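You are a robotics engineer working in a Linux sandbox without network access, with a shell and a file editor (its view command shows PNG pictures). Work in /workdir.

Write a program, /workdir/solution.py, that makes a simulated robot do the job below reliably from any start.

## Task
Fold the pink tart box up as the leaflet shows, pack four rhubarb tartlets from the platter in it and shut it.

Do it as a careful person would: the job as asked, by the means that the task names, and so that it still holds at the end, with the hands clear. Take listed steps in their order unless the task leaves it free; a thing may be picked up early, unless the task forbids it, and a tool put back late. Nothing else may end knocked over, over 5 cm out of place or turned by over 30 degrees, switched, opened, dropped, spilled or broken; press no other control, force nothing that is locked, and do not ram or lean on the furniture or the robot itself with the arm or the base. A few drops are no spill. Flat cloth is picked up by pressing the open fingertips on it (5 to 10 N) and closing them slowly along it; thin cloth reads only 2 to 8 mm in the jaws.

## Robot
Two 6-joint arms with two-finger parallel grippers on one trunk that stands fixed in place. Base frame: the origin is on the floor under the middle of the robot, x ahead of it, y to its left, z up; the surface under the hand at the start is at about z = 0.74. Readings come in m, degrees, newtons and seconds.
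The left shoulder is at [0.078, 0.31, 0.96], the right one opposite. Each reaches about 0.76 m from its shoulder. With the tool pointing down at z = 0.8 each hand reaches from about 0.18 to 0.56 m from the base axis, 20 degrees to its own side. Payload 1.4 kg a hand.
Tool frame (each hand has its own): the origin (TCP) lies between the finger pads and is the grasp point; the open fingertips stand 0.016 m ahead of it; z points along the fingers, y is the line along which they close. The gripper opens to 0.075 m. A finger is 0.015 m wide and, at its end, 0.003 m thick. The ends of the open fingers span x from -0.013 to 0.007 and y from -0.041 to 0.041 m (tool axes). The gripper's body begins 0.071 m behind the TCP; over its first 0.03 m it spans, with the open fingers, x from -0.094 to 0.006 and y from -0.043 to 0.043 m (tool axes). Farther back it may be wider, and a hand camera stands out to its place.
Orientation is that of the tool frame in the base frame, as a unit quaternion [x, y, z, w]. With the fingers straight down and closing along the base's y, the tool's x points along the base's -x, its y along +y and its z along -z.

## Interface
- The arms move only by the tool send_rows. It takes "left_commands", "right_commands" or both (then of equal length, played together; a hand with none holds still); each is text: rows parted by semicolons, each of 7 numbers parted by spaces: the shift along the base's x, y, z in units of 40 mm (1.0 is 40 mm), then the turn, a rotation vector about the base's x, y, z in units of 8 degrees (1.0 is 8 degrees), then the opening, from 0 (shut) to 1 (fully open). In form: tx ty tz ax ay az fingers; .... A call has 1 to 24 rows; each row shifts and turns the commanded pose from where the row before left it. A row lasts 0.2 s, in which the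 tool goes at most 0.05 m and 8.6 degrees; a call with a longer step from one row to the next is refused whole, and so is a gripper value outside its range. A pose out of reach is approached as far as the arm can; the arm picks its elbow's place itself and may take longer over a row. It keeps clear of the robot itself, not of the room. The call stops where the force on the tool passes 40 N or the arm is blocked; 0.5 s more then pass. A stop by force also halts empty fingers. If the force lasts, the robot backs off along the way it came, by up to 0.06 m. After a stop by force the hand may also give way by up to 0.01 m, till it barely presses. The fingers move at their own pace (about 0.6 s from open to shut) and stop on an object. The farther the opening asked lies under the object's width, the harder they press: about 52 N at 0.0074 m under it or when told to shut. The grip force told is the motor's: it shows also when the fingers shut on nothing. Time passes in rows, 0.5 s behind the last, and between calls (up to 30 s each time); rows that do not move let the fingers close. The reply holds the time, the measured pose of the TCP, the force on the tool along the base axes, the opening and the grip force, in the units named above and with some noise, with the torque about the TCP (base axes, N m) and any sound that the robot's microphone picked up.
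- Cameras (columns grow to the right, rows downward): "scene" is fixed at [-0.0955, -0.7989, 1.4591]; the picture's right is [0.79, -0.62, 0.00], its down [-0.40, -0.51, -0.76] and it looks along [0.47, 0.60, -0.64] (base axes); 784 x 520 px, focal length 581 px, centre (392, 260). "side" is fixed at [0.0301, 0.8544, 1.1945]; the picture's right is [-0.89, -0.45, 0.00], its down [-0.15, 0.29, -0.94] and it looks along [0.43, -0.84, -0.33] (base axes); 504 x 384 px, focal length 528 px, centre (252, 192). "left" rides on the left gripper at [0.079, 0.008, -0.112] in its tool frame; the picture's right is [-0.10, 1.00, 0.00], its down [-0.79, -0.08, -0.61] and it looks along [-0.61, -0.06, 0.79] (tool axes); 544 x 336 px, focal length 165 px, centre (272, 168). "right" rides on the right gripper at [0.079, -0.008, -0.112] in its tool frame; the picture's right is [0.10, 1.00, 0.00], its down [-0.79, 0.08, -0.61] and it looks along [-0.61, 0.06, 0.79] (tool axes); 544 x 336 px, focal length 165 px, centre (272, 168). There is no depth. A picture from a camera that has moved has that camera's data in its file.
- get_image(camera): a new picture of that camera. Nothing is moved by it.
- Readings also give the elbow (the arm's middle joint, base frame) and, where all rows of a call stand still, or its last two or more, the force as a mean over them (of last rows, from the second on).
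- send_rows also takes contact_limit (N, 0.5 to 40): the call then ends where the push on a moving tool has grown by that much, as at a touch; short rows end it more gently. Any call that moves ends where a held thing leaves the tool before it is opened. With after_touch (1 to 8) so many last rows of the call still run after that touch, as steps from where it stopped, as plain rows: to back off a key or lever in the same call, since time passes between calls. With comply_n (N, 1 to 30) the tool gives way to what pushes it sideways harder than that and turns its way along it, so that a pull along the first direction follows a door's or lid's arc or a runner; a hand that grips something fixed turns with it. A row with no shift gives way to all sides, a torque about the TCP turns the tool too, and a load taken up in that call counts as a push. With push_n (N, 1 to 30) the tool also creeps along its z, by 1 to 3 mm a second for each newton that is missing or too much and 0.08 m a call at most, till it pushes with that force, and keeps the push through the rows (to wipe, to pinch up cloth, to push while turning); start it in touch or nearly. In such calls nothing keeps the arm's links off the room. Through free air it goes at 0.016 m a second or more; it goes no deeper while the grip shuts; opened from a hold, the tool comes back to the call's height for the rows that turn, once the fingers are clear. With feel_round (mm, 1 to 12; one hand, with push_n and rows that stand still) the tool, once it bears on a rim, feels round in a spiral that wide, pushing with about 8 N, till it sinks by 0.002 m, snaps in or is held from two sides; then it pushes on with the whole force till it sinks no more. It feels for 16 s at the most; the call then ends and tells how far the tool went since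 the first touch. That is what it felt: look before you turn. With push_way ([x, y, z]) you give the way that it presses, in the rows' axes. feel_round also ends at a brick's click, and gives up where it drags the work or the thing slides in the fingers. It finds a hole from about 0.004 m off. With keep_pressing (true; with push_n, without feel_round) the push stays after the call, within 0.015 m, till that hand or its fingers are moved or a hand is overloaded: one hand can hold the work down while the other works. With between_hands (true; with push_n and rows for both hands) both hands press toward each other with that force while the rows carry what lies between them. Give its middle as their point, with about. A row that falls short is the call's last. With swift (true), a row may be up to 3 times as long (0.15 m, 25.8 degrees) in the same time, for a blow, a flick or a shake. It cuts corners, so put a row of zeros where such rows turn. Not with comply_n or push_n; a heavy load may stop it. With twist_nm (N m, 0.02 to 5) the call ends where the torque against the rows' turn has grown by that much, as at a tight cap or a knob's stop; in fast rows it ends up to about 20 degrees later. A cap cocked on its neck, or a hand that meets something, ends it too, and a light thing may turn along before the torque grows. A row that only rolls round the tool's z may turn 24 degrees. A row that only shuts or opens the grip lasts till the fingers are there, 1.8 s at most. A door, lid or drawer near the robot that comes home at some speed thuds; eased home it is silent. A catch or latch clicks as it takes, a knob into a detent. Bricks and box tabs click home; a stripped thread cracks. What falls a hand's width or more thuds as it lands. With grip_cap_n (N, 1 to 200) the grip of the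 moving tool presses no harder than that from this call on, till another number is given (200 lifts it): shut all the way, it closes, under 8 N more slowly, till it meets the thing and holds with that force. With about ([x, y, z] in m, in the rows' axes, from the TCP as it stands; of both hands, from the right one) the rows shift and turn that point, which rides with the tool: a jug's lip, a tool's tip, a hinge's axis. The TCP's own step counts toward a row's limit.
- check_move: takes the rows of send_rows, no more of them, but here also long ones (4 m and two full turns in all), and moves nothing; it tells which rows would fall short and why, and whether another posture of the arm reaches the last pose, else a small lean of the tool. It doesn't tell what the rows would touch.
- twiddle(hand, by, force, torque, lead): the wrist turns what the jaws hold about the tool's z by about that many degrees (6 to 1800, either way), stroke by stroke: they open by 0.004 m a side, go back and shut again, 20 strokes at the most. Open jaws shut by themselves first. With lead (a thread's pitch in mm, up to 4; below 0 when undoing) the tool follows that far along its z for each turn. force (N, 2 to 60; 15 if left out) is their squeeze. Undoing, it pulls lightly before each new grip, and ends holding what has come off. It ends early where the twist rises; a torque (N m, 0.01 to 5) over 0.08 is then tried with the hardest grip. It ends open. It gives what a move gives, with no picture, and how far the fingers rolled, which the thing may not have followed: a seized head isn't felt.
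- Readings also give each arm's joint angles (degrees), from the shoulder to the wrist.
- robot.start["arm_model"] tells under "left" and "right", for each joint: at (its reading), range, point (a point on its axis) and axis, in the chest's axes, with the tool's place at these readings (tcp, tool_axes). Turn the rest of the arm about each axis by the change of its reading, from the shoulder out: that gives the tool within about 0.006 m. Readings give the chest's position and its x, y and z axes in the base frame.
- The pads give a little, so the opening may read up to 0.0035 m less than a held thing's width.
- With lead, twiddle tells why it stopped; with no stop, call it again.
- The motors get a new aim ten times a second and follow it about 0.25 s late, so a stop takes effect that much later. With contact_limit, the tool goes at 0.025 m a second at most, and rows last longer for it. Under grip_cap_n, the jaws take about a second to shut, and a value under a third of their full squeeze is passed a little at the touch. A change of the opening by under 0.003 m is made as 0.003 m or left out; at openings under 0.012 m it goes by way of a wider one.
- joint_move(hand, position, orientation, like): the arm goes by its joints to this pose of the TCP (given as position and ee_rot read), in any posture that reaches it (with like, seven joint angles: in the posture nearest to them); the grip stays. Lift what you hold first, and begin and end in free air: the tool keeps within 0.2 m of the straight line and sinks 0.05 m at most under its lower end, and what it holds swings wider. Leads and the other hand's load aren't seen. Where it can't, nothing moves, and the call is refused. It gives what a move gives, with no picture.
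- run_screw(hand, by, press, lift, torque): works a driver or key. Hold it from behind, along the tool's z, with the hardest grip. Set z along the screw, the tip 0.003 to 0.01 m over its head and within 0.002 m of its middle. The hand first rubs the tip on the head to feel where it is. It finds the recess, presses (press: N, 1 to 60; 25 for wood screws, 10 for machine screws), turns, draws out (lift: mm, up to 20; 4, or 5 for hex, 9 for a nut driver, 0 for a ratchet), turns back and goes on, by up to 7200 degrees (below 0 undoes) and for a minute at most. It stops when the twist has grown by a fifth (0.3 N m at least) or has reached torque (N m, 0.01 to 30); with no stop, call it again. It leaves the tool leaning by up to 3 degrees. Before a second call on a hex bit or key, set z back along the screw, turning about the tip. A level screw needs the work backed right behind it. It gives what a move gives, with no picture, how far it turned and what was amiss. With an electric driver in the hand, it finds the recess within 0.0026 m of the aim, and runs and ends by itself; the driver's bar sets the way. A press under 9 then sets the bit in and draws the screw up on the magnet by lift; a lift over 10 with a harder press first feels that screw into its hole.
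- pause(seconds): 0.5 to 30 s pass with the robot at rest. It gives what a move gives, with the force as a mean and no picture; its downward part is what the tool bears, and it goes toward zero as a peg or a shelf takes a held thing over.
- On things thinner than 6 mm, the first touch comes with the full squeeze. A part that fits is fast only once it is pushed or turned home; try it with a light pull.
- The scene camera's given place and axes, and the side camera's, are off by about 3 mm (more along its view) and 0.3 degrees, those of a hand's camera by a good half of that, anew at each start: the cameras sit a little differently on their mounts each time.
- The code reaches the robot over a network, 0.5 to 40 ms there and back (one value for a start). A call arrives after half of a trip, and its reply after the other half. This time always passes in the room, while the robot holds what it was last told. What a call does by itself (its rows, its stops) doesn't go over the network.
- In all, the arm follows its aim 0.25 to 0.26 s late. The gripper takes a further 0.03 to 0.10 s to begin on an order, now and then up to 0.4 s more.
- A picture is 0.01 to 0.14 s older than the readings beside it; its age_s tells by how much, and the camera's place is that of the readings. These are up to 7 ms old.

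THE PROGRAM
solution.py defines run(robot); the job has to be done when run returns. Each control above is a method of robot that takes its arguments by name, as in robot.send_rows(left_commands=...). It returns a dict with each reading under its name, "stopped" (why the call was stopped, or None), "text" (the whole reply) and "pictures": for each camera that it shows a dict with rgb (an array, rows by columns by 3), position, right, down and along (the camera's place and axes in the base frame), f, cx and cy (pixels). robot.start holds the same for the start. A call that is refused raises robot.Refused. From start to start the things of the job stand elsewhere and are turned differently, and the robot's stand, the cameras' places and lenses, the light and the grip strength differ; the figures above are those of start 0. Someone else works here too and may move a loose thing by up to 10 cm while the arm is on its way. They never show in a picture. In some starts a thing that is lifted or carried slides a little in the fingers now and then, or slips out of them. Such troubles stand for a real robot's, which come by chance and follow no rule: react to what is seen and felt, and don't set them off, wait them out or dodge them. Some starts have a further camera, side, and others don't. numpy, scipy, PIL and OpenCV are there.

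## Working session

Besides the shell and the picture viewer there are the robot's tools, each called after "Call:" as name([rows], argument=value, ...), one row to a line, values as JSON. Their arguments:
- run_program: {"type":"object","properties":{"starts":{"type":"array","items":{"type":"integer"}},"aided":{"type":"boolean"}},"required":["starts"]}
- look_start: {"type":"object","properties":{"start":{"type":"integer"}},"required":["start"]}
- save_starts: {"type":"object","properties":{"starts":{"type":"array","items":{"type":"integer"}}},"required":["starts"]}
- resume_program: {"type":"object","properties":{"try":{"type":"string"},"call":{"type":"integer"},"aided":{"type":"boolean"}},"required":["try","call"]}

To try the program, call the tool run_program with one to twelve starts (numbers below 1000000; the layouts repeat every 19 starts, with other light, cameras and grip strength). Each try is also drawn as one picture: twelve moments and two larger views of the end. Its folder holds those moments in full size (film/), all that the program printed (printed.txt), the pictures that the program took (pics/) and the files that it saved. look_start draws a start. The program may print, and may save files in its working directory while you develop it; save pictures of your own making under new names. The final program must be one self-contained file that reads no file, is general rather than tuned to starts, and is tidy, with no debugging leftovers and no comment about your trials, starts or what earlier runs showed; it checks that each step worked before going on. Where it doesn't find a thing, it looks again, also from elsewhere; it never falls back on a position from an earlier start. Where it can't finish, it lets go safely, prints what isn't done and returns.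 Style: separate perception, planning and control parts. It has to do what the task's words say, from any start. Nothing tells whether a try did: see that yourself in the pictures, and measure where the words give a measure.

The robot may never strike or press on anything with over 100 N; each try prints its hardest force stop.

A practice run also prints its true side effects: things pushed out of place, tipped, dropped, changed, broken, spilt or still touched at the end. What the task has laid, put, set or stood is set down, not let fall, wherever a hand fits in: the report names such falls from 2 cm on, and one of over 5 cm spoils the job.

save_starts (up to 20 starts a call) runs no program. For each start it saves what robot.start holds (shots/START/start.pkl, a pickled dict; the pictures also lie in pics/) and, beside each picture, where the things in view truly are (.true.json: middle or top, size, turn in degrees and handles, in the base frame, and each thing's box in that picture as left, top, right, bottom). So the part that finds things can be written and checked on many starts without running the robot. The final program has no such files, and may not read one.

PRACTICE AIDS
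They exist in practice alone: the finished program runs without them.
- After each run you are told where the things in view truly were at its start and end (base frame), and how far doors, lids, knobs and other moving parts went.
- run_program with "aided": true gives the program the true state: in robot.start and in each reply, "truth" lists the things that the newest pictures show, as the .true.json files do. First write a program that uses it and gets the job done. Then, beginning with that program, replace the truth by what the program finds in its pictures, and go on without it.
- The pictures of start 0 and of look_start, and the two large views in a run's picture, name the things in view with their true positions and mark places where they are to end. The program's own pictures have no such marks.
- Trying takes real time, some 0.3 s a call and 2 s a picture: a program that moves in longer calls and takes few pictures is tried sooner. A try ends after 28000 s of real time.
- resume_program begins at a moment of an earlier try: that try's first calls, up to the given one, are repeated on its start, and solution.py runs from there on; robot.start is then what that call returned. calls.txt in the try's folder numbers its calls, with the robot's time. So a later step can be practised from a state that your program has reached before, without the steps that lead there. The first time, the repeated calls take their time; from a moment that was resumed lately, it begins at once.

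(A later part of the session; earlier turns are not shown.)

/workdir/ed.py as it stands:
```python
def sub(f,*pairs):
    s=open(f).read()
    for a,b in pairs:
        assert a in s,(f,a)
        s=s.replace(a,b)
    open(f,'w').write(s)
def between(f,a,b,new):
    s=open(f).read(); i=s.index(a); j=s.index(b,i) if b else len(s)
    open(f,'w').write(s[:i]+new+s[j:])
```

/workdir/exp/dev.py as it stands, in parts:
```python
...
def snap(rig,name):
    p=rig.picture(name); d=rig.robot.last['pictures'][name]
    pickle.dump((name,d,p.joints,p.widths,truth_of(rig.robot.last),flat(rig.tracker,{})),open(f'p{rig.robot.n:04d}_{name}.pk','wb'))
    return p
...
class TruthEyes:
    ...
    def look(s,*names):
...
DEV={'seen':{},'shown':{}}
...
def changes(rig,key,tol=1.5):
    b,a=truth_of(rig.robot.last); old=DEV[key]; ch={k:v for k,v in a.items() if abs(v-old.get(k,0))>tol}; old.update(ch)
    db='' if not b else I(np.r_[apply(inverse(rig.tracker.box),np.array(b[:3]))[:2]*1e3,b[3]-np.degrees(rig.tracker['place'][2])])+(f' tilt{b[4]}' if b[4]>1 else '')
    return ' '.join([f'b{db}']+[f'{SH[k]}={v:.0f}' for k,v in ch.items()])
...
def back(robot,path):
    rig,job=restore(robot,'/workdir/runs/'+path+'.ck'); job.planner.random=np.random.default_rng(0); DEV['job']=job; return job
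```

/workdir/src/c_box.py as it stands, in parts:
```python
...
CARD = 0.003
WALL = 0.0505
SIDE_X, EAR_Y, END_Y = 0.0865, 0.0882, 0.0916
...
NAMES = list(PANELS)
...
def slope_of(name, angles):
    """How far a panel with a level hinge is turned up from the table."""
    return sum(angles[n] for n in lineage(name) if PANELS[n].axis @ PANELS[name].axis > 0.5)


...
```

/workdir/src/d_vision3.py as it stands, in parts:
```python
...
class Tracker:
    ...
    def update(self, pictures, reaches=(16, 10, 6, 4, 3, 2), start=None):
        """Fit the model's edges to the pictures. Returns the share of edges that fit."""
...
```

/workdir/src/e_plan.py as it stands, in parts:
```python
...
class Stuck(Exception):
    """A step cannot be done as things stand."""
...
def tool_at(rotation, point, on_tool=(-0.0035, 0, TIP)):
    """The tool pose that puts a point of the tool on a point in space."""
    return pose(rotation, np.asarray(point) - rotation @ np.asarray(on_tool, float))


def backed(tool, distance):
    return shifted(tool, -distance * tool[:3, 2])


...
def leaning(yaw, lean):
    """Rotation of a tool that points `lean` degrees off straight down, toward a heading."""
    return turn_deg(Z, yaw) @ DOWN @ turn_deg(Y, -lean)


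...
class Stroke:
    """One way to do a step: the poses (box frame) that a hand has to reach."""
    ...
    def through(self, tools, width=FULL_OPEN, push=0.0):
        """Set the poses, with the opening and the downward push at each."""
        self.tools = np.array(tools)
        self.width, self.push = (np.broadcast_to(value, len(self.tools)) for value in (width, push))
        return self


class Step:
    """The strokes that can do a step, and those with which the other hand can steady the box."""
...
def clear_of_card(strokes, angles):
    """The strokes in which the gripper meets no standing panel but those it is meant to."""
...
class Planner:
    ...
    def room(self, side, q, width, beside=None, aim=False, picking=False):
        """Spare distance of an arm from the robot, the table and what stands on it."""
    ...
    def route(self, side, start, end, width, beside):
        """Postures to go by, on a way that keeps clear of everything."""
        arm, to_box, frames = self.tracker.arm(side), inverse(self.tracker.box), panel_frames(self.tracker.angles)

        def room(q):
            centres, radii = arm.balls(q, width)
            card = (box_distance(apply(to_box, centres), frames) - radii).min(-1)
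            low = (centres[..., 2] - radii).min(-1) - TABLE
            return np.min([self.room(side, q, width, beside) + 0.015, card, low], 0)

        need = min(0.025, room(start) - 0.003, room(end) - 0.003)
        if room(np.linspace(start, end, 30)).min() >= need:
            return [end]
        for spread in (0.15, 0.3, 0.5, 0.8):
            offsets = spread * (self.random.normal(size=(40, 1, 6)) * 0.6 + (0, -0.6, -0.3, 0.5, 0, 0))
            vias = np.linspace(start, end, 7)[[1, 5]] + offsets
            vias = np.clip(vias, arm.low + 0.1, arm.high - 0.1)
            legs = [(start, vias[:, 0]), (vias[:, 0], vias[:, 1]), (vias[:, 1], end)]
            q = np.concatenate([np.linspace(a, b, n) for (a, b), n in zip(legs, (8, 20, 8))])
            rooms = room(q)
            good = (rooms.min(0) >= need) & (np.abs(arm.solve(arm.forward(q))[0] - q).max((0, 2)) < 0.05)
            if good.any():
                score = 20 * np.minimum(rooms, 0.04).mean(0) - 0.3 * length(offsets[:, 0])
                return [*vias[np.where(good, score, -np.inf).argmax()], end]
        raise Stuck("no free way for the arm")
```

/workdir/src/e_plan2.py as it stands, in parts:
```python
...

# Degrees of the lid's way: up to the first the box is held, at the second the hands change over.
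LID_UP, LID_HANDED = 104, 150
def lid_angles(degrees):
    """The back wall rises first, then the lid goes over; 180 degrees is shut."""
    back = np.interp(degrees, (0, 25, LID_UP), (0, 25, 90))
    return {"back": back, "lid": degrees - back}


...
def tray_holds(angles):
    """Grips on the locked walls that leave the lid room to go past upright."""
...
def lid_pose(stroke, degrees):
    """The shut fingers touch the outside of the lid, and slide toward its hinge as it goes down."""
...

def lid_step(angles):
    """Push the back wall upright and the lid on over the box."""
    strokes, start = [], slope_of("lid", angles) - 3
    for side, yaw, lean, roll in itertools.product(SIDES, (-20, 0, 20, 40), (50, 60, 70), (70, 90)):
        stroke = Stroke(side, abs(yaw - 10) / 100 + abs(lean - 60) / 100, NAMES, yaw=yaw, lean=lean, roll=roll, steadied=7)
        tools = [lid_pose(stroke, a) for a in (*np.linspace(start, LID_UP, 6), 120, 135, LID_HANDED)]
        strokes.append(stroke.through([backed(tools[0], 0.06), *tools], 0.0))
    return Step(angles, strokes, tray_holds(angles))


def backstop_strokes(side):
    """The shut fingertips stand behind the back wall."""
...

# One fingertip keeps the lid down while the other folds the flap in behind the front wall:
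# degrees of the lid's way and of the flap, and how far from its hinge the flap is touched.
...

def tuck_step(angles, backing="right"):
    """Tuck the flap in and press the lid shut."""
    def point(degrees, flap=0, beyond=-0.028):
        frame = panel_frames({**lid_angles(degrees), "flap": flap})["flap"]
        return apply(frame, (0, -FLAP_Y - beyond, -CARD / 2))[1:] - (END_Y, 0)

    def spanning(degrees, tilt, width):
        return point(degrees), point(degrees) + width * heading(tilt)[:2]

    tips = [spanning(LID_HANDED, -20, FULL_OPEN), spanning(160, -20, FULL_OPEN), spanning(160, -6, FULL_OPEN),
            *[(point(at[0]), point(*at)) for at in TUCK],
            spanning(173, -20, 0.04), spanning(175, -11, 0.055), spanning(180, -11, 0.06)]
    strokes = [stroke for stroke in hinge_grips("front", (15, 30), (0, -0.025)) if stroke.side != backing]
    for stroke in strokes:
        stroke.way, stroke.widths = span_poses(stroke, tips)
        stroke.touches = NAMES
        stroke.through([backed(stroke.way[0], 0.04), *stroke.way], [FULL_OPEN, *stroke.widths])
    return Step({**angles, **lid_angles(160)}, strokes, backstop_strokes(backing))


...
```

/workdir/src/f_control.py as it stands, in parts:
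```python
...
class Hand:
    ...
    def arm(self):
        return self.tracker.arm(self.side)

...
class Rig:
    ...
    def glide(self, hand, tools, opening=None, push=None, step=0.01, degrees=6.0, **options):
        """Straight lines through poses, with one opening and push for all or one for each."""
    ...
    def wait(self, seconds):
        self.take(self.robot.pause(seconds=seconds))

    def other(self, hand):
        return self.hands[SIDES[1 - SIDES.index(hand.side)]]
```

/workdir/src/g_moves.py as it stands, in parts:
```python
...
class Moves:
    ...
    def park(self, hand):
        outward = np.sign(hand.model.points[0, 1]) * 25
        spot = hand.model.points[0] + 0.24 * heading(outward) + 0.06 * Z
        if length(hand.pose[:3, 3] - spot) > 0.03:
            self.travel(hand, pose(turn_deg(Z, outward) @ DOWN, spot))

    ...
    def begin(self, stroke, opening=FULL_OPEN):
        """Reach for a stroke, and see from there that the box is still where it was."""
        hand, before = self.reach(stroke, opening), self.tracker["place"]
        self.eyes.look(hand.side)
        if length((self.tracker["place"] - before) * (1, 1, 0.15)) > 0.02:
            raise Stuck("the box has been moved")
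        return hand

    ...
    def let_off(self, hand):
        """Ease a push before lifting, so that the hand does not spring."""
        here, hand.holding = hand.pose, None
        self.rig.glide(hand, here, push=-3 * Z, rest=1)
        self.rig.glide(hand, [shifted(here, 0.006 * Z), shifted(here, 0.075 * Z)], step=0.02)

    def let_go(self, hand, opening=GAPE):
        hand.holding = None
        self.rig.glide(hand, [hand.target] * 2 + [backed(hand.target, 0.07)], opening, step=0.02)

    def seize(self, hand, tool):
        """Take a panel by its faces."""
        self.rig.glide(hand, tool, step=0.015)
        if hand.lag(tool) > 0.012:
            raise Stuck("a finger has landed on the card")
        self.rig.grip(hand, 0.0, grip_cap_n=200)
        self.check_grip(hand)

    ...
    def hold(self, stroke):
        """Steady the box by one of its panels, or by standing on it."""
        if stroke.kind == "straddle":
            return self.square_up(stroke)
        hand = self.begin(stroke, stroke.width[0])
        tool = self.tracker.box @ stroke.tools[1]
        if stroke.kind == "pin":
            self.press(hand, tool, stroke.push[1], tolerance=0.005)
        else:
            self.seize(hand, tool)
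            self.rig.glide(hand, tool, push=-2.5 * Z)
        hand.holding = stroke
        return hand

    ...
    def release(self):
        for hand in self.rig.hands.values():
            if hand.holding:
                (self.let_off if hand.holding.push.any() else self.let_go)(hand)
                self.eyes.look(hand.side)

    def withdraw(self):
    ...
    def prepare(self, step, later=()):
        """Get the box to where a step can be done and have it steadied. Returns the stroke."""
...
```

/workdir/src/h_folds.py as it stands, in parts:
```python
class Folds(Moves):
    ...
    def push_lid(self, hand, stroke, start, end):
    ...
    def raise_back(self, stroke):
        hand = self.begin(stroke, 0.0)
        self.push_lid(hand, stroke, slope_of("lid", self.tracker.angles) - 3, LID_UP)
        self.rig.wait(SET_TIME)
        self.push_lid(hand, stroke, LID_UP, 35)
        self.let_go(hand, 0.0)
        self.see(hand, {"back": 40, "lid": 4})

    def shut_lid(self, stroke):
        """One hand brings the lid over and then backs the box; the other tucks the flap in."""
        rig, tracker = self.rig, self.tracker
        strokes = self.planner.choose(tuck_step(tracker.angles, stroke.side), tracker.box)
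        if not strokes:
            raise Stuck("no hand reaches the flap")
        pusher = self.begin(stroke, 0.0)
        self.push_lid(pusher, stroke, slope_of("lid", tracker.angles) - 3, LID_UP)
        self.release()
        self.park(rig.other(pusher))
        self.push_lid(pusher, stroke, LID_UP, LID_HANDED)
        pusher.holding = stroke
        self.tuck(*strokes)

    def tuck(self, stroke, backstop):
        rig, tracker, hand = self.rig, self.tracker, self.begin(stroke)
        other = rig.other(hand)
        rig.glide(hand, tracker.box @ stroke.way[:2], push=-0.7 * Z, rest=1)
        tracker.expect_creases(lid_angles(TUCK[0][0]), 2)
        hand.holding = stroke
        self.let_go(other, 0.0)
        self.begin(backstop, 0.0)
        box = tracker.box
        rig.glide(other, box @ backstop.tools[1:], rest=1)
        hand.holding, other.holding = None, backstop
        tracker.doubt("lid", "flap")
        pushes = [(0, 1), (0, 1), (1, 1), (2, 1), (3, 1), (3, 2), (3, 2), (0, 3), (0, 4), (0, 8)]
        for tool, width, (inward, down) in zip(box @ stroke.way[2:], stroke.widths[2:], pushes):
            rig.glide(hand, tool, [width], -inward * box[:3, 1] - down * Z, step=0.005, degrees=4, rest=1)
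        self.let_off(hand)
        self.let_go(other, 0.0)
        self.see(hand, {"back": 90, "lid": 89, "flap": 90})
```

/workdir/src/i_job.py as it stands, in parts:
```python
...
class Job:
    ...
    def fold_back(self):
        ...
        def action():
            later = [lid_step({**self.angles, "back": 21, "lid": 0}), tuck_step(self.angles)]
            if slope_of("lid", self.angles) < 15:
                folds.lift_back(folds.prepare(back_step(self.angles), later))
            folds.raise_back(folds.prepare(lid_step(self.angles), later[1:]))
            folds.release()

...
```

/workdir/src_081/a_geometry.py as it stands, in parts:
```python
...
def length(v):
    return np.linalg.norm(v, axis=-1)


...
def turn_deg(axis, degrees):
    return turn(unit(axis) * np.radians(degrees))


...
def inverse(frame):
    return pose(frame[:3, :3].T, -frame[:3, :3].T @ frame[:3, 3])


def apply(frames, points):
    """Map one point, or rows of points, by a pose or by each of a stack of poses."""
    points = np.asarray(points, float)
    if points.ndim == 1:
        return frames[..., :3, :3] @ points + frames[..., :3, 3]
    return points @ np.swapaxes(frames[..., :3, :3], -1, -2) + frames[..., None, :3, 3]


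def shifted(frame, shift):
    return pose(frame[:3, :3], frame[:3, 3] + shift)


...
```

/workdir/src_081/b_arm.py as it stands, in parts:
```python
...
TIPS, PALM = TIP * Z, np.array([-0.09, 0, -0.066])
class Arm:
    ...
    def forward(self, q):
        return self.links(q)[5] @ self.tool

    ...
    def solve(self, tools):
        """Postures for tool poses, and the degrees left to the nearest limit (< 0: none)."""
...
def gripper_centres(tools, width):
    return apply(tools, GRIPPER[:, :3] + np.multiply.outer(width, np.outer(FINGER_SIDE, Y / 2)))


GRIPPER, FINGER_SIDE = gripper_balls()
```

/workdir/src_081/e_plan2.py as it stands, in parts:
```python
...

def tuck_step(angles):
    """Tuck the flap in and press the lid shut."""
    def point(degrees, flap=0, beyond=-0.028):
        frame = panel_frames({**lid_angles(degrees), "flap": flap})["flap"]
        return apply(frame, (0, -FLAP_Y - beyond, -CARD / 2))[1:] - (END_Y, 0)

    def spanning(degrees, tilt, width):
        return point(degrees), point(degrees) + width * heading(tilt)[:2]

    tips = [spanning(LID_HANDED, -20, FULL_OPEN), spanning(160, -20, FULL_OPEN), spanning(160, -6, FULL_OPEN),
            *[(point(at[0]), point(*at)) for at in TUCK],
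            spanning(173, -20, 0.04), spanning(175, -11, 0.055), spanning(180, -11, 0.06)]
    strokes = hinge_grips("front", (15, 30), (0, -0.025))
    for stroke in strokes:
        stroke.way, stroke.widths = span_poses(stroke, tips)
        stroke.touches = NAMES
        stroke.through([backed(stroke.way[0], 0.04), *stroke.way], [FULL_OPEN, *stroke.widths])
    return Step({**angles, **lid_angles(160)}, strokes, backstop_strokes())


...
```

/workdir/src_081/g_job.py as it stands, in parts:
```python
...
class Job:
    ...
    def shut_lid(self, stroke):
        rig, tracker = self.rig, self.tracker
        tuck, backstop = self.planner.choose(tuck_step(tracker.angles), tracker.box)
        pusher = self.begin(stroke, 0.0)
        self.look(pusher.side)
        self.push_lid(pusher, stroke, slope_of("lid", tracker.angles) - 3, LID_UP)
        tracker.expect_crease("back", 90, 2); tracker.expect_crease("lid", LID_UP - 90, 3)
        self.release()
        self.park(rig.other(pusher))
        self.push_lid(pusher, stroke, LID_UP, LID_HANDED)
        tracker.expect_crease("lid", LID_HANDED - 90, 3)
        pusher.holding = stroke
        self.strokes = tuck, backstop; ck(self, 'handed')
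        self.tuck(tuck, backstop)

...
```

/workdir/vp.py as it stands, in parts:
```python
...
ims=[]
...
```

Call:
resume_program(try="082_start16", call=368, aided=true)

```text
start 16: the program crashed; ended at 896 s after 102 calls; force stops 2, the hardest at 40 N; side effects: pie box lid is still touched; picture: runs/083_start16/film.png
truly, at the start (base frame, m): pink tart box middle [0.365, -0.046, 0.741], turned -169.0 degrees; rhubarb tartlet middle [0.386, 0.232, 0.76], turned -79.0 degrees; pink tart box inside top [0.365, -0.047, 0.743], turned -169.0 degrees; rhubarb tartlet middle [0.37, 0.319, 0.76], turned -42.0 degrees; rhubarb tartlet middle [0.294, 0.215, 0.76], turned -5.0 degrees; rhubarb tartlet middle [0.278, 0.302, 0.76], turned 32.0 degrees; pink tart box right front ear middle [0.233, 0.049, 0.741], turned to -0.0 degrees (shut 90.0, open 0.0); pink tart box front wall middle [0.343, 0.069, 0.741], turned to -0.0 degrees (shut 90.0, open 0.0); pink tart box wall top middle [0.338, 0.097, 0.741], turned to -0.0 degrees (shut 90.0, open 0.0); pink tart box inner wall middle [0.333, 0.124, 0.741], turned to 0.0 degrees (shut 90.0, open 0.0); pink tart box right side middle [0.255, -0.066, 0.741], turned to 0.0 degrees (shut 90.0, open 0.0); platter middle [0.332, 0.267, 0.744], turned 101.0 degrees; pink tart box left front ear middle [0.453, 0.09, 0.741], turned to -0.0 degrees (shut 90.0, open 0.0); pink tart box left side middle [0.474, -0.025, 0.741], turned to 0.0 degrees (shut 90.0, open 0.0); pink tart box right back ear middle [0.276, -0.18, 0.741], turned to 0.0 degrees (shut 90.0, open 0.0); pink tart box back wall middle [0.386, -0.161, 0.741], turned to -0.0 degrees (shut 90.0, open 0.0)
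truly, at the end (base frame, m): pink tart box middle [0.386, -0.006, 0.741], turned -178.0 degrees; rhubarb tartlet middle [0.423, -0.038, 0.755], turned -55.0 degrees; pink tart box inside top [0.386, -0.008, 0.743], turned -178.0 degrees; rhubarb tartlet middle [0.351, -0.043, 0.755], turned -91.0 degrees; rhubarb tartlet middle [0.419, 0.027, 0.755], turned -18.0 degrees; rhubarb tartlet middle [0.356, 0.021, 0.755], turned 48.0 degrees; pink tart box lid middle [0.39, -0.09, 0.878], turned to 5.4 degrees (shut 90.0, open 0.0); pink tart box right lid wing middle [0.306, -0.073, 0.879], turned to 88.6 degrees (shut 90.0, open 0.0); pink tart box back wall middle [0.39, -0.098, 0.767], turned to 89.8 degrees (shut 90.0, open 0.0); pink tart box right back ear middle [0.331, -0.097, 0.767], turned to 89.6 degrees (shut 90.0, open 0.0); pink tart box left back ear middle [0.449, -0.09, 0.767], turned to 93.4 degrees (shut 90.0, open 0.0); pink tart box lid flap middle [0.389, -0.063, 0.973], turned to 59.7 degrees (shut 90.0, open 0.0); pink tart box left lid wing middle [0.47, -0.067, 0.879], turned to 92.6 degrees (shut 90.0, open 0.0); pink tart box wall top middle [0.383, 0.083, 0.792], turned to 83.0 degrees (shut 90.0, open 0.0); pink tart box right side middle [0.299, -0.009, 0.767], turned to 88.7 degrees (shut 90.0, open 0.0); pink tart box inner wall middle [0.383, 0.079, 0.768], turned to 96.1 degrees (shut 90.0, open 0.0)
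truly, parts that move: pink tart box right front ear turns from 90 (shut) to 0 (open) degrees: -0 at the start, -0 to 155.5 on the way, 89.9 at the end; pink tart box front wall turns from 90 (shut) to 0 (open) degrees: -0 at the start, -11.9 to 90.7 on the way, 89.5 at the end; pink tart box wall top turns from 90 (shut) to 0 (open) degrees: -0 at the start, -1.8 to 84 on the way, 83 at the end; pink tart box inner wall turns from 90 (shut) to 0 (open) degrees: 0 at the start, -0.3 to 139.7 on the way, 96.1 at the end; pink tart box right side turns from 90 (shut) to 0 (open) degrees: 0 at the start, 0 to 134 on the way, 88.7 at the end; pink tart box left front ear turns from 90 (shut) to 0 (open) degrees: -0 at the start, -0 to 135.8 on the way, 89.8 at the end; pink tart box left side turns from 90 (shut) to 0 (open) degrees: 0 at the start, 0 to 131.7 on the way, 88.7 at the end; pink tart box right back ear turns from 90 (shut) to 0 (open) degrees: 0 at the start, 0 to 152.5 on the way, 89.6 at the end
382 fold_ear far back ear r0.0 b4,-1,0 N=89 NF=90 FB=94 in=96 top=83 fr=90 F=89 NB=87 FF=90
CK fold_lid 382 713
392 move_box b4,-3,0
406 lift_back flap r0.1 b3,-2,1 flap=60 NW=89
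413 raise_back grip r0.1 b3,-1,0
CK fold_back 415 783
427 pack pick l0.0 b3,-1,0 bk=37
436 pack pick l0.0 b6,-1,0
447 pack pick l0.0 b3,-1,0
456 pack pick l0.0 b3,-1,0
CK packed 456 868
CK tuck468 468 893
470 tuck front l0.0 b3,0,0 lid=5 bk=90 FW=93
470 shut_lid grip r0.1 b3,0,0
Traceback (most recent call last):
  File "solution.py", line 2182, in run
    f=job.folds; f.shut_lid(f.prepare(lid_step(job.angles), [tuck_step(job.angles)])); rig.wait(5); snap(rig,'side'); print(changes(rig,'shown',.1))
                 ~~~~~~~~~~^^^^^^^^^^^^^^^^^^^^^^^^^^^^^^^^^^^^^^^^^^^^^^^^^^^^^^^^^^
  File "solution.py", line 2163, in g
    try: return f(m,*a,**k)
                ~^^^^^^^^^^
  File "solution.py", line 1921, in shut_lid
    self.tuck(*strokes)
    ~~~~~~~~~^^^^^^^^^^
  File "solution.py", line 2163, in g
    try: return f(m,*a,**k)
                ~^^^^^^^^^^
  File "solution.py", line 1924, in tuck
    rig, tracker, hand = self.rig, self.tracker, self.begin(stroke)
                                                 ~~~~~~~~~~^^^^^^^^
  File "solution.py", line 1569, in begin
    raise Stuck("the box has been moved")
<run_path>.Stuck: the box has been moved
```

```bash
cd /workdir; T=runs/083_start16/trace.txt; awk '$1=="=="{n=$2} n>=392' $T | grep -v travel | cut -c1-110
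```

```text
== 392 hold near l0.4 379,-60,15
394 look ('left',) 0.31
395 seize l -87,33,33 d1,2,-3 w31.9 F0,2,2 g0 b3,-1,0 
396 seize l -87,31,34 d1,1,-2 w2.0 F0,2,1 g59 b5,0,0 
397 hold l -87,32,33 d0,1,-2 w2.0 F-2,3,4 g59 b5,0,0 
== 397 lift_back flap r0.1 380,-62,15
399 look ('right',) 0.69
400 seize r -26,-324,19 d2,-1,2 w40.0 F0,0,1 g0 b2,-1,0 
401 seize r -27,-322,18 d2,1,0 w2.0 F-1,-2,4 g59 b2,-1,0 flap=64 
402 lift_back r -27,-132,226 d1,0,-1 w2.0 F-2,-4,-1 g59 b2,-1,0 lid=13 
404 lift_back r -27,-291,116 d1,0,-1 w2.0 F-3,1,0 g59 b2,-2,0 flap=66 lid=-0 
405 let_go r -46,-290,182 d1,1,-2 w49.9 F0,1,-2 g0 b2,-2,1 flap=60 
406 look ('right',) 0.70
== 406 raise_back grip r0.1 382,-61,15
408 look ('right',) 0.03
409 push_lid r -55,-66,185 d1,-3,-6 w0.0 F-1,-2,0 g42 b3,-1,0 lid=14 NB=90 
411 push_lid r -57,-264,86 d-1,2,-2 w0.0 F-1,1,1 g43 b3,-1,0 lid=-0 
412 let_go r -112,-287,123 d1,-1,0 w0.0 F0,1,-2 g43 b3,-1,0 
413 look ('right',) 0.07
414 let_go l -90,78,89 d1,0,0 w31.9 F2,-2,-1 g0 b3,-1,0 
415 look ('left',) 0.21
== 415 pack pick l0.0 383,-62,16
419 pack l 92,367,16 d-3,0,-2 w74.5 F0,-1,2 g0 b3,-1,0 
421 pack l 99,367,19 d0,0,0 w74.5 F-2,-2,1 g0 b3,-1,0 
422 pack l 100,366,20 d0,-1,1 w46.7 F0,-1,1 g4 b3,-1,0 
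423 pack l 95,367,79 d0,0,-2 w46.7 F0,0,-2 g4 b3,-1,0 
424 pack l 41,-40,82 d1,1,0 w46.7 F-3,3,-1 g4 b3,-1,0 bk=37 
425 look ('left',) 0.24
426 pack l 40,-40,13 d0,2,2 w46.7 F0,1,0 g4 b3,-1,0 
427 pack l 39,-40,74 d0,2,-8 w64.7 F0,0,-2 g0 b3,-1,0 
== 427 pack pick l0.0 383,-62,16
430 pack l 81,287,17 d-1,1,1 w74.8 F0,0,2 g0 b3,-1,0 
430 pack l 81,287,17 d0,0,0 w74.8 F0,0,2 g0 b3,-1,0 
431 pack l 81,288,15 d0,1,-2 w48.4 F0,0,6 g11 b3,-1,0 
432 pack l 82,286,76 d0,0,-2 w47.0 F0,0,-2 g3 b3,-1,0 
433 pack l -34,-36,81 d0,1,2 w47.0 F-4,4,0 g3 b3,-1,0 
434 look ('left',) 0.58
435 pack l -36,-35,9 d-2,2,0 w47.0 F-1,1,2 g4 b6,-1,0 
436 pack l -37,-35,72 d-3,2,-8 w65.0 F0,0,-1 g0 b6,-1,0 
== 436 pack pick l0.0 380,-63,16
440 pack l -15,295,14 d-4,3,-3 w75.1 F-1,0,1 g0 b6,-1,0 
441 pack l -9,292,17 d0,0,0 w75.1 F-3,0,0 g0 b6,-1,0 
442 pack l -9,292,18 d0,0,0 w48.1 F-2,0,1 g4 b6,-1,0 
443 pack l -9,292,79 d2,0,1 w48.1 F1,-1,-2 g3 b6,-1,0 
444 pack l 35,31,83 d2,0,3 w48.1 F-3,3,-1 g3 b6,-1,0 
445 look ('left',) 0.23
446 pack l 35,32,10 d2,1,0 w48.1 F-1,1,1 g4 b3,-1,0 
447 pack l 34,33,75 d1,2,-5 w65.0 F0,-1,-1 g0 b3,-1,0 
== 447 pack pick l0.0 383,-62,16
450 pack l -6,380,17 d-2,0,0 w75.1 F0,0,2 g0 b3,-1,0 
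450 pack l -6,380,17 d0,0,0 w75.1 F0,0,2 g0 b3,-1,0 
451 pack l -6,380,16 d0,0,-1 w49.3 F-1,0,1 g4 b3,-1,0 
452 pack l -3,380,78 d0,1,0 w49.0 F1,-1,-3 g3 b3,-1,0 
453 pack l -32,31,81 d1,0,2 w49.0 F-2,4,0 g3 b3,-1,0 
454 look ('left',) 0.26
455 pack l -32,29,14 d1,-2,4 w49.0 F0,-1,1 g3 b3,-1,0 
456 pack l -34,34,73 d-1,3,-7 w65.0 F1,1,-2 g0 b3,-1,0 
== 456 hold far l0.2 383,-62,16
458 look ('left',) 0.14
459 seize l 89,58,33 d2,0,3 w31.0 F-3,2,-1 g0 b3,-1,0 
460 seize l 89,57,33 d2,-2,3 w2.0 F-3,2,1 g59 b7,-2,0 
461 hold l 89,57,32 d2,-2,2 w2.0 F-2,2,3 g59 b7,-2,0 
== 461 shut_lid grip r0.1 383,-62,16
463 look ('right',) 0.11
464 push_lid r -57,-68,183 d-1,-5,-7 w0.0 F-1,-2,0 g43 b3,-1,0 lid=14 
465 let_go l 85,83,92 d-1,-1,-4 w31.9 F1,-1,-1 g0 b3,-1,0 
466 look ('left',) 0.16
468 push_lid r -26,-32,88 d0,-2,-2 w0.0 F-2,-1,0 g43 b14,54,-14 lid=6 
== 468 tuck front l0.0 387,-62,16
470 look ('left',) 0.34
```

```bash
cd /workdir && python3 - <<'E'
from ed import *
between('src/e_plan2.py',"def lid_step(angles):","# One fingertip keeps the lid down",'''def lid_step(angles, degrees=LID_HANDED):
    """Push the back wall upright and the lid on over the box."""
    strokes, start = [], slope_of("lid", angles) - 3
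    for yaw, lean, roll in itertools.product((-20, 0, 20, 40), (50, 60, 70), (70, 90)):
        stroke = Stroke("right", abs(yaw - 10) / 100 + abs(lean - 60) / 100, NAMES, yaw=yaw, lean=lean, roll=roll)
        tools = [lid_pose(stroke, a) for a in np.linspace(start, degrees, 8)]
        strokes.append(stroke.through([backed(tools[0], 0.06), *tools], 0.0))
    if degrees <= LID_UP:
        return Step(angles, strokes, tray_holds(angles))
    return Step(angles, strokes, clear_of_card(stop_strokes("left", -0.045, 1), {**angles, **lid_angles(degrees + 5)}))


def stop_strokes(side, x, end):
    """The shut fingertips stand against the front wall (end 1) or the back wall (end -1)."""
    strokes = []
    for yaw, lean, roll in itertools.product((45, 65, 90), (25, 40, 55), (0, 30, 60, 90)):
        tool = tool_at(leaning(-end * yaw, lean) @ turn_deg(Z, -end * roll), (x, end * END_Y, 0.033))
        centres = gripper_centres(tool, 0.0)
        beyond = END_Y + CARD / 2 - (end * centres[:, 1] - GRIPPER[:, 3])[centres[:, 2] < WALL].min()
        tool = shifted(tool, end * beyond * Y)
        strokes.append(Stroke(side, abs(lean - 45) / 100, ["front", "back"], kind="stop").through(
            [shifted(tool, (0, end * 0.04, 0.04)), shifted(tool, end * 0.012 * Y), tool], 0.0))
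    return strokes


''')
sub('src/e_plan2.py',('def tuck_step(angles, backing="right"):','def tuck_step(angles):'),('stroke.side != backing','stroke.side == "left"'),('backstop_strokes(backing)','stop_strokes("right", 0, -1)'),
 ("up to the first the box is held, at the second the hands change over.","at the first the back wall stands, at the second the hands change over."))
sub('src/h_folds.py',("tuck_step(tracker.angles, stroke.side)","tuck_step(tracker.angles)"),
 ('''- 3, LID_UP)
        self.release()
        self.park(rig.other(pusher))
        self.push_lid(pusher, stroke, LID_UP, LID_HANDED)
''','''- 3, LID_HANDED)
        self.release()
'''),
 ('''        self.begin(backstop, 0.0)
        box = tracker.box
        rig.glide(other, box @ backstop.tools[1:], rest=1)
        hand.holding, other.holding = None, backstop
''','''        self.hold(backstop)
        box, hand.holding = tracker.box, None
'''))
sub('src/g_moves.py',('''        else:
            self.seize(hand, tool)
            self.rig.glide(hand, tool, push''','''        elif stroke.kind == "stop":
            self.rig.glide(hand, self.tracker.box @ stroke.tools[1:], rest=1)
        else:
            self.seize(hand, tool)
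            self.rig.glide(hand, tool, push'''),
 ('''            if hand.holding:
                (self.let_off if hand.holding.push.any() else self.let_go)(hand)
                self.eyes.look(hand.side)
''','''            if hand.holding and hand.holding.push.any():
                self.let_off(hand)
            elif hand.holding:
                self.let_go(hand, hand.holding.width[0])
'''))
sub('src/i_job.py',("folds.prepare(lid_step(self.angles), later[1:])","folds.prepare(lid_step(self.angles, LID_UP), later)"))
E
cat > exp/e33.py <<'E'
def run(robot):
    job=back(robot,'083_start16/packed'); rig=job.rig
    DEV.update(ck=['tuck'],film=['tuck'],cam='side')
    f=job.folds; f.shut_lid(f.prepare(lid_step(job.angles), [tuck_step(job.angles)])); rig.wait(5); snap(rig,'side'); print(changes(rig,'shown',.1))
E
./mk.sh e33 && rm -f /tmp/fk/trace.txt && python3 fake.py | tail -22; head -12 /tmp/fk/trace.txt
```

```text
CK tuck461 461 18
490 tuck front l0.0 b
490 shut_lid grip r0.1 b
b
cpu 0.8
== 456 hold stop l0.2 383,-62,16
457 travel l -44,137,72 d1,1,-1 w3.0 F1,1,-2 g0 b 
458 hold l -46,97,31 d-1,1,-2 w3.0 F1,1,-2 g0 b 
== 458 shut_lid grip r0.1 383,-62,16
459 travel r -108,-271,112 d0,-1,0 w3.0 F0,-1,0 g0 b 
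460 push_lid r -26,-32,90 d0,-1,0 w3.0 F0,-1,0 g0 b 
461 let_go l -44,127,96 d1,1,0 w3.0 F1,1,-2 g0 b 
== 461 tuck front l0.0 383,-62,16
462 travel l 0,82,147 d0,1,-2 w75.0 F1,1,-2 g0 b 
463 tuck l 1,80,87 d1,1,-2 w75.0 F1,1,-2 g0 b 
465 let_go r -59,-55,148 d0,-1,0 w3.0 F0,-1,0 g0 b 
== 465 hold stop r0.1 383,-62,16
```

Call:
resume_program(try="083_start16", call=456, aided=true)

```text
start 16: the program crashed; ended at 889 s after 10 calls; force stops 0; side effects: pie box lid is still touched; pie box flap is still touched; picture: runs/084_start16/film.png
truly, at the start (base frame, m): pink tart box middle [0.365, -0.046, 0.741], turned -169.0 degrees; rhubarb tartlet middle [0.386, 0.232, 0.76], turned -79.0 degrees; pink tart box inside top [0.365, -0.047, 0.743], turned -169.0 degrees; rhubarb tartlet middle [0.37, 0.319, 0.76], turned -42.0 degrees; rhubarb tartlet middle [0.294, 0.215, 0.76], turned -5.0 degrees; rhubarb tartlet middle [0.278, 0.302, 0.76], turned 32.0 degrees; pink tart box right front ear middle [0.233, 0.049, 0.741], turned to -0.0 degrees (shut 90.0, open 0.0); pink tart box front wall middle [0.343, 0.069, 0.741], turned to -0.0 degrees (shut 90.0, open 0.0); pink tart box wall top middle [0.338, 0.097, 0.741], turned to -0.0 degrees (shut 90.0, open 0.0); pink tart box inner wall middle [0.333, 0.124, 0.741], turned to 0.0 degrees (shut 90.0, open 0.0); pink tart box right side middle [0.255, -0.066, 0.741], turned to 0.0 degrees (shut 90.0, open 0.0); platter middle [0.332, 0.267, 0.744], turned 101.0 degrees; pink tart box left front ear middle [0.453, 0.09, 0.741], turned to -0.0 degrees (shut 90.0, open 0.0); pink tart box left side middle [0.474, -0.025, 0.741], turned to 0.0 degrees (shut 90.0, open 0.0); pink tart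 box right back ear middle [0.276, -0.18, 0.741], turned to 0.0 degrees (shut 90.0, open 0.0); pink tart box back wall middle [0.386, -0.161, 0.741], turned to -0.0 degrees (shut 90.0, open 0.0)
truly, at the end (base frame, m): pink tart box middle [0.407, -0.054, 0.741], turned -171.0 degrees; rhubarb tartlet middle [0.447, -0.081, 0.755], turned -49.0 degrees; pink tart box inside top [0.407, -0.056, 0.743], turned -171.0 degrees; rhubarb tartlet middle [0.376, -0.094, 0.755], turned -85.0 degrees; rhubarb tartlet middle [0.436, -0.015, 0.755], turned -12.0 degrees; rhubarb tartlet middle [0.373, -0.03, 0.755], turned 55.0 degrees; pink tart box lid middle [0.412, -0.084, 0.849], turned to 52.1 degrees (shut 90.0, open 0.0); pink tart box right lid wing middle [0.328, -0.081, 0.836], turned to 88.6 degrees (shut 90.0, open 0.0); pink tart box lid flap middle [0.399, -0.002, 0.896], turned to 70.9 degrees (shut 90.0, open 0.0); pink tart box right back ear middle [0.363, -0.151, 0.767], turned to 89.3 degrees (shut 90.0, open 0.0); pink tart box back wall middle [0.422, -0.146, 0.767], turned to 86.4 degrees (shut 90.0, open 0.0); pink tart box wall top middle [0.393, 0.033, 0.792], turned to 83.0 degrees (shut 90.0, open 0.0); pink tart box right side middle [0.321, -0.068, 0.767], turned to 88.7 degrees (shut 90.0, open 0.0); pink tart box left lid wing middle [0.489, -0.056, 0.836], turned to 92.6 degrees (shut 90.0, open 0.0); pink tart box front wall middle [0.393, 0.037, 0.767], turned to 89.5 degrees (shut 90.0, open 0.0); pink tart box inner wall middle [0.394, 0.03, 0.768], turned to 96.1 degrees (shut 90.0, open 0.0)
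truly, parts that move: pink tart box right front ear turns from 90 (shut) to 0 (open) degrees: -0 at the start, -0 to 89.9 on the way, 89.9 at the end; pink tart box front wall turns from 90 (shut) to 0 (open) degrees: -0 at the start, -0 to 89.5 on the way, 89.5 at the end; pink tart box wall top turns from 90 (shut) to 0 (open) degrees: -0 at the start, -0 to 83.1 on the way, 83 at the end; pink tart box inner wall turns from 90 (shut) to 0 (open) degrees: 0 at the start, 0 to 96.1 on the way, 96.1 at the end; pink tart box right side turns from 90 (shut) to 0 (open) degrees: 0 at the start, 0 to 88.9 on the way, 88.7 at the end; pink tart box left front ear turns from 90 (shut) to 0 (open) degrees: -0 at the start, -0 to -0 on the way, -0 at the end; pink tart box left side turns from 90 (shut) to 0 (open) degrees: 0 at the start, 0 to 89.1 on the way, 89.1 at the end; pink tart box right back ear turns from 90 (shut) to 0 (open) degrees: 0 at the start, 0 to 90.1 on the way, 89.3 at the end
CK tuck464 464 888
466 tuck front l0.0 b3,5,0 lid=52 NW=89 flap=71 NB=89 bk=86 top=83 N=89 FW=93 fr=90 in=96
466 shut_lid grip r0.1 b3,5,0
Traceback (most recent call last):
  File "solution.py", line 2178, in run
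    f=job.folds; f.shut_lid(f.prepare(lid_step(job.angles), [tuck_step(job.angles)])); rig.wait(5); snap(rig,'side'); print(changes(rig,'shown',.1))
                 ~~~~~~~~~~^^^^^^^^^^^^^^^^^^^^^^^^^^^^^^^^^^^^^^^^^^^^^^^^^^^^^^^^^^
  File "solution.py", line 2164, in g
    try: return f(m,*a,**k)
                ~^^^^^^^^^^
  File "solution.py", line 1924, in shut_lid
    self.tuck(*strokes)
    ~~~~~~~~~^^^^^^^^^^
  File "solution.py", line 2164, in g
    try: return f(m,*a,**k)
                ~^^^^^^^^^^
  File "solution.py", line 1927, in tuck
    rig, tracker, hand = self.rig, self.tracker, self.begin(stroke)
                                                 ~~~~~~~~~~^^^^^^^^
  File "solution.py", line 1571, in begin
    raise Stuck("the box has been moved")
<run_path>.Stuck: the box has been moved
```

```bash
cd /workdir; cut -c1-120 runs/084_start16/trace.txt; ls runs/084_start16/film; python3 - <<'E'
from PIL import Image
import glob
fs=sorted(glob.glob('/workdir/runs/084_start16/film/*.png')+glob.glob('/workdir/runs/084_start16/film/*.jpg'))
print(Image.open(fs[0]).size)
i=Image.open('/workdir/runs/084_start16/film.png'); print(i.size); i.thumbnail((1400,1400)); i.save('/workdir/v/a.png')
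E
```

```text
== 456 hold stop l0.2 383,-62,16
457 travel l -45,137,71 d0,1,-2 w6.1 F-1,0,1 g0 b3,-1,0 top=83 NF=90 fr=90 in=96 N=89 F=89 NW=89 flap=60 NB=89 
458 look ('left',) 0.35
459 hold l -46,100,32 d-1,4,-1 w0.0 F-2,2,1 g11 b3,-1,0 FB=94 
== 459 shut_lid grip r0.1 383,-62,16
460 travel r -108,-269,112 d0,0,1 w0.0 F2,-1,-1 g43 b3,-1,0 
461 look ('right',) 0.12
463 push_lid r -24,-27,93 d2,3,3 w0.0 F-3,0,1 g43 b2,1,0 lid=59 bk=90 FW=93 
464 let_go l -43,124,97 d2,-2,0 w0.0 F0,-1,-1 g11 b2,1,0 
== 464 tuck front l0.0 383,-62,16
465 travel l -14,117,132 d-15,35,-16 w74.5 F-5,6,-2 g0 b25,1,-6 lid=52 flap=71 bk=86 
466 look ('left',) 0.47
00_685s.png
01_685s.png
02_724s.png
03_724s.png
04_765s.png
05_765s.png
06_807s.png
07_807s.png
08_853s.png
09_853s.png
10_889s.png
11_889s.png
(640, 400)
(1280, 1000)
```

View /workdir/v/a.png

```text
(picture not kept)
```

```bash
cd /workdir && python3 - <<'E'
from ed import *
between('src/e_plan.py',"        need = min(0.025, room(start)",None,'''        def lack(q):
            """The most by which a path is short of its due room, which grows away from both ends."""
            tips, rooms = apply(arm.forward(q), TIPS), room(q)
            due = np.minimum(*(rooms[k] - 0.003 + 0.2 * length(tips - tips[k]) for k in (0, -1)))
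            return (np.minimum(due, 0.025) - rooms).max(0), rooms

        least, best = lack(np.linspace(start, end, 40))[0], [end]
        for spread in (0.15, 0.3, 0.5, 0.8):
            if least <= 0:
                break
            offsets = spread * (self.random.normal(size=(60, 1, 6)) * 0.6 + (0, -0.6, -0.3, 0.5, 0, 0))
            offsets = offsets + 0.25 * spread * self.random.normal(size=(60, 2, 6))
            vias = np.clip(np.linspace(start, end, 7)[[1, 5]] + offsets, arm.low + 0.1, arm.high - 0.1)
            legs = [(start, vias[:, 0]), (vias[:, 0], vias[:, 1]), (vias[:, 1], end)]
            q = np.concatenate([np.linspace(a, b, n) for (a, b), n in zip(legs, (10, 20, 10))])
            lacks, rooms = lack(q)
            lacks = np.maximum(lacks, 0) + (np.abs(arm.solve(arm.forward(q))[0] - q).max((0, 2)) > 0.05)
            k = (20 * np.minimum(rooms, 0.04).mean(0) - 0.3 * length(offsets[:, 0]) - 1000 * lacks).argmax()
            if lacks[k] < least:
                least, best = lacks[k], [*vias[k], end]
        if least > 0.015:
            raise Stuck("there is no free way for the arm")
        return best


''')
sub('src/e_plan2.py',("(0, end * 0.04, 0.04)","(0, end * 0.065, 0.04)"))
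sub('src/g_moves.py',('''            elif hand.holding:
                self.let_go(hand, hand.holding.width[0])
''','''            elif hand.holding:
                stroke, hand.holding = hand.holding, None
                away = hand.target @ inverse(stroke.tools[-1]) @ stroke.tools[0]
                self.rig.glide(hand, [hand.target] * 2 + [away], stroke.width[0], step=0.02)
'''))
E
./mk.sh e33 && rm -f /tmp/fk/trace.txt && python3 fake.py | tail -22
```

```text
CK tuck461 461 19
490 tuck front l0.0 b
490 shut_lid grip r0.1 b
b
cpu 1.9
```

Call:
resume_program(try="083_start16", call=456, aided=true)

```text
start 16: the program ran to its end; ended at 933 s after 42 calls; force stops 0; side effects: none; picture: runs/085_start16/film.png
truly, at the start (base frame, m): pink tart box middle [0.365, -0.046, 0.741], turned -169.0 degrees; rhubarb tartlet middle [0.386, 0.232, 0.76], turned -79.0 degrees; pink tart box inside top [0.365, -0.047, 0.743], turned -169.0 degrees; rhubarb tartlet middle [0.37, 0.319, 0.76], turned -42.0 degrees; rhubarb tartlet middle [0.294, 0.215, 0.76], turned -5.0 degrees; rhubarb tartlet middle [0.278, 0.302, 0.76], turned 32.0 degrees; pink tart box right front ear middle [0.233, 0.049, 0.741], turned to -0.0 degrees (shut 90.0, open 0.0); pink tart box front wall middle [0.343, 0.069, 0.741], turned to -0.0 degrees (shut 90.0, open 0.0); pink tart box wall top middle [0.338, 0.097, 0.741], turned to -0.0 degrees (shut 90.0, open 0.0); pink tart box inner wall middle [0.333, 0.124, 0.741], turned to 0.0 degrees (shut 90.0, open 0.0); pink tart box right side middle [0.255, -0.066, 0.741], turned to 0.0 degrees (shut 90.0, open 0.0); platter middle [0.332, 0.267, 0.744], turned 101.0 degrees; pink tart box left front ear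 middle [0.453, 0.09, 0.741], turned to -0.0 degrees (shut 90.0, open 0.0); pink tart box left side middle [0.474, -0.025, 0.741], turned to 0.0 degrees (shut 90.0, open 0.0); pink tart box right back ear middle [0.276, -0.18, 0.741], turned to 0.0 degrees (shut 90.0, open 0.0); pink tart box back wall middle [0.386, -0.161, 0.741], turned to -0.0 degrees (shut 90.0, open 0.0)
truly, at the end (base frame, m): pink tart box middle [0.387, -0.062, 0.741], turned -164.0 degrees; pink tart box wall top middle [0.363, 0.023, 0.792], turned to 83.0 degrees (shut 90.0, open 0.0); pink tart box right back ear middle [0.355, -0.163, 0.767], turned to 89.8 degrees (shut 90.0, open 0.0); pink tart box back wall middle [0.412, -0.151, 0.767], turned to 87.6 degrees (shut 90.0, open 0.0); pink tart box inner wall middle [0.364, 0.019, 0.768], turned to 96.1 degrees (shut 90.0, open 0.0); pink tart box front wall middle [0.362, 0.026, 0.767], turned to 89.5 degrees (shut 90.0, open 0.0); pink tart box lid flap middle [0.365, 0.015, 0.767], turned to 86.0 degrees (shut 90.0, open 0.0); pink tart box lid middle [0.389, -0.069, 0.789], turned to 93.8 degrees (shut 90.0, open 0.0); pink tart box right lid wing middle [0.309, -0.089, 0.77], turned to 88.6 degrees (shut 90.0, open 0.0); pink tart box right side middle [0.304, -0.086, 0.767], turned to 89.4 degrees (shut 90.0, open 0.0); pink tart box left side middle [0.47, -0.038, 0.767], turned to 89.4 degrees (shut 90.0, open 0.0); platter middle [0.332, 0.267, 0.744], turned 101.0 degrees; box leaflet middle [0.713, -0.125, 0.873], turned -84.0 degrees
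truly, parts that move: pink tart box right front ear turns from 90 (shut) to 0 (open) degrees: -0 at the start, -0 to 89.9 on the way, 89.9 at the end; pink tart box front wall turns from 90 (shut) to 0 (open) degrees: -0 at the start, -0 to 89.5 on the way, 89.5 at the end; pink tart box wall top turns from 90 (shut) to 0 (open) degrees: -0 at the start, -0 to 83 on the way, 83 at the end; pink tart box inner wall turns from 90 (shut) to 0 (open) degrees: 0 at the start, 0 to 96.1 on the way, 96.1 at the end; pink tart box right side turns from 90 (shut) to 0 (open) degrees: 0 at the start, 0 to 89.4 on the way, 89.4 at the end; pink tart box left front ear turns from 90 (shut) to 0 (open) degrees: -0 at the start, -0 to -0 on the way, -0 at the end; pink tart box left side turns from 90 (shut) to 0 (open) degrees: 0 at the start, 0 to 89.4 on the way, 89.4 at the end; pink tart box right back ear turns from 90 (shut) to 0 (open) degrees: 0 at the start, 0 to 90.2 on the way, 89.8 at the end
CK tuck464 464 890
496 tuck front l0.0 b4,-2,0 top=83 NB=90 bk=88 in=96 fr=90 flap=86 lid=94 NW=89 N=89 F=89
496 shut_lid grip r0.1 b4,-2,0
b4,-2,0
```

```bash
cd /workdir; cut -c1-120 runs/085_start16/trace.txt | tail -26; python3 vp.py 85 475 481 485 487 489 498 && python3 -c "
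from PIL import Image
i=Image.open('/workdir/v/a.png'); i.resize((i.width*3//4,i.height*3//4)).save('/workdir/v/a.png')"; ls runs/085_start16
```

```text
461 look ('right',) 0.12
463 push_lid r -24,-28,93 d2,2,3 w0.0 F-2,1,2 g43 b3,1,0 lid=59 bk=90 
464 release l -42,159,74 d2,-2,1 w0.0 F1,-2,-2 g11 b3,1,0 
== 464 tuck front l0.0 383,-62,16
465 travel l 2,80,149 d2,-2,0 w75.1 F-2,2,0 g0 b3,1,0 
466 look ('left',) 0.33
467 tuck l 3,76,92 d3,-3,3 w75.1 F0,0,1 g0 b3,-1,0 lid=67 
469 let_go r -58,-54,148 d1,2,1 w0.0 F0,1,-1 g44 b3,-1,0 
== 469 hold stop r0.1 383,-60,16
470 travel r -3,-163,70 d-3,2,-3 w0.0 F-4,1,0 g43 b3,-1,0 
471 look ('right',) 0.44
472 hold r 2,-101,34 d2,-1,1 w0.0 F3,-1,-1 g42 b3,-3,1 
473 tuck l 1,80,97 d1,-1,0 w75.1 F-2,2,1 g0 b3,-3,1 lid=69 
475 tuck l 1,72,97 d1,0,0 w57.1 F1,0,2 g0 b3,-3,1 
477 tuck l 0,67,90 d0,-1,-3 w49.9 F2,-2,0 g0 b3,-3,1 flap=64 bk=88 lid=74 
479 tuck l 0,63,89 d0,0,-1 w43.2 F1,-1,0 g0 b3,-3,1 flap=79 bk=86 lid=76 
481 tuck l 2,58,88 d2,-2,0 w36.8 F2,1,0 g2 b4,-4,1 flap=98 
483 tuck l 2,61,76 d2,-1,1 w36.2 F-1,2,3 g0 b4,-5,1 flap=94 lid=80 
485 tuck l 1,63,66 d1,-2,2 w32.5 F-3,4,1 g1 b3,-6,1 flap=91 lid=84 
487 tuck l 0,74,59 d0,3,-4 w38.6 F-2,2,1 g0 b4,-5,1 lid=88 
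489 tuck l -1,83,53 d-1,4,-6 w54.8 F-1,1,1 g0 b4,-5,1 bk=87 flap=89 lid=90 
491 tuck l -2,88,44 d-2,5,-2 w61.2 F0,0,2 g0 b4,-5,1 flap=87 lid=93 
493 let_off l -3,88,43 d-1,1,-1 w61.2 F1,1,3 g0 b4,-5,1 
494 let_off l -2,87,115 d0,0,-3 w60.9 F2,0,-1 g0 b4,-5,1 
495 let_go r -28,-132,88 d3,-1,1 w0.0 F3,0,-1 g43 b4,-5,1 
496 look ('left',) 0.57
calls.txt
film
film.png
p0458_left.pk
p0461_right.pk
p0466_left.pk
p0468_side.pk
p0471_right.pk
p0474_side.pk
p0476_side.pk
p0478_side.pk
p0480_side.pk
p0482_side.pk
p0484_side.pk
p0486_side.pk
p0488_side.pk
p0490_side.pk
p0492_side.pk
p0496_left.pk
p0498_side.pk
pics
printed.txt
solution.py
trace.txt
tuck464.ck
```

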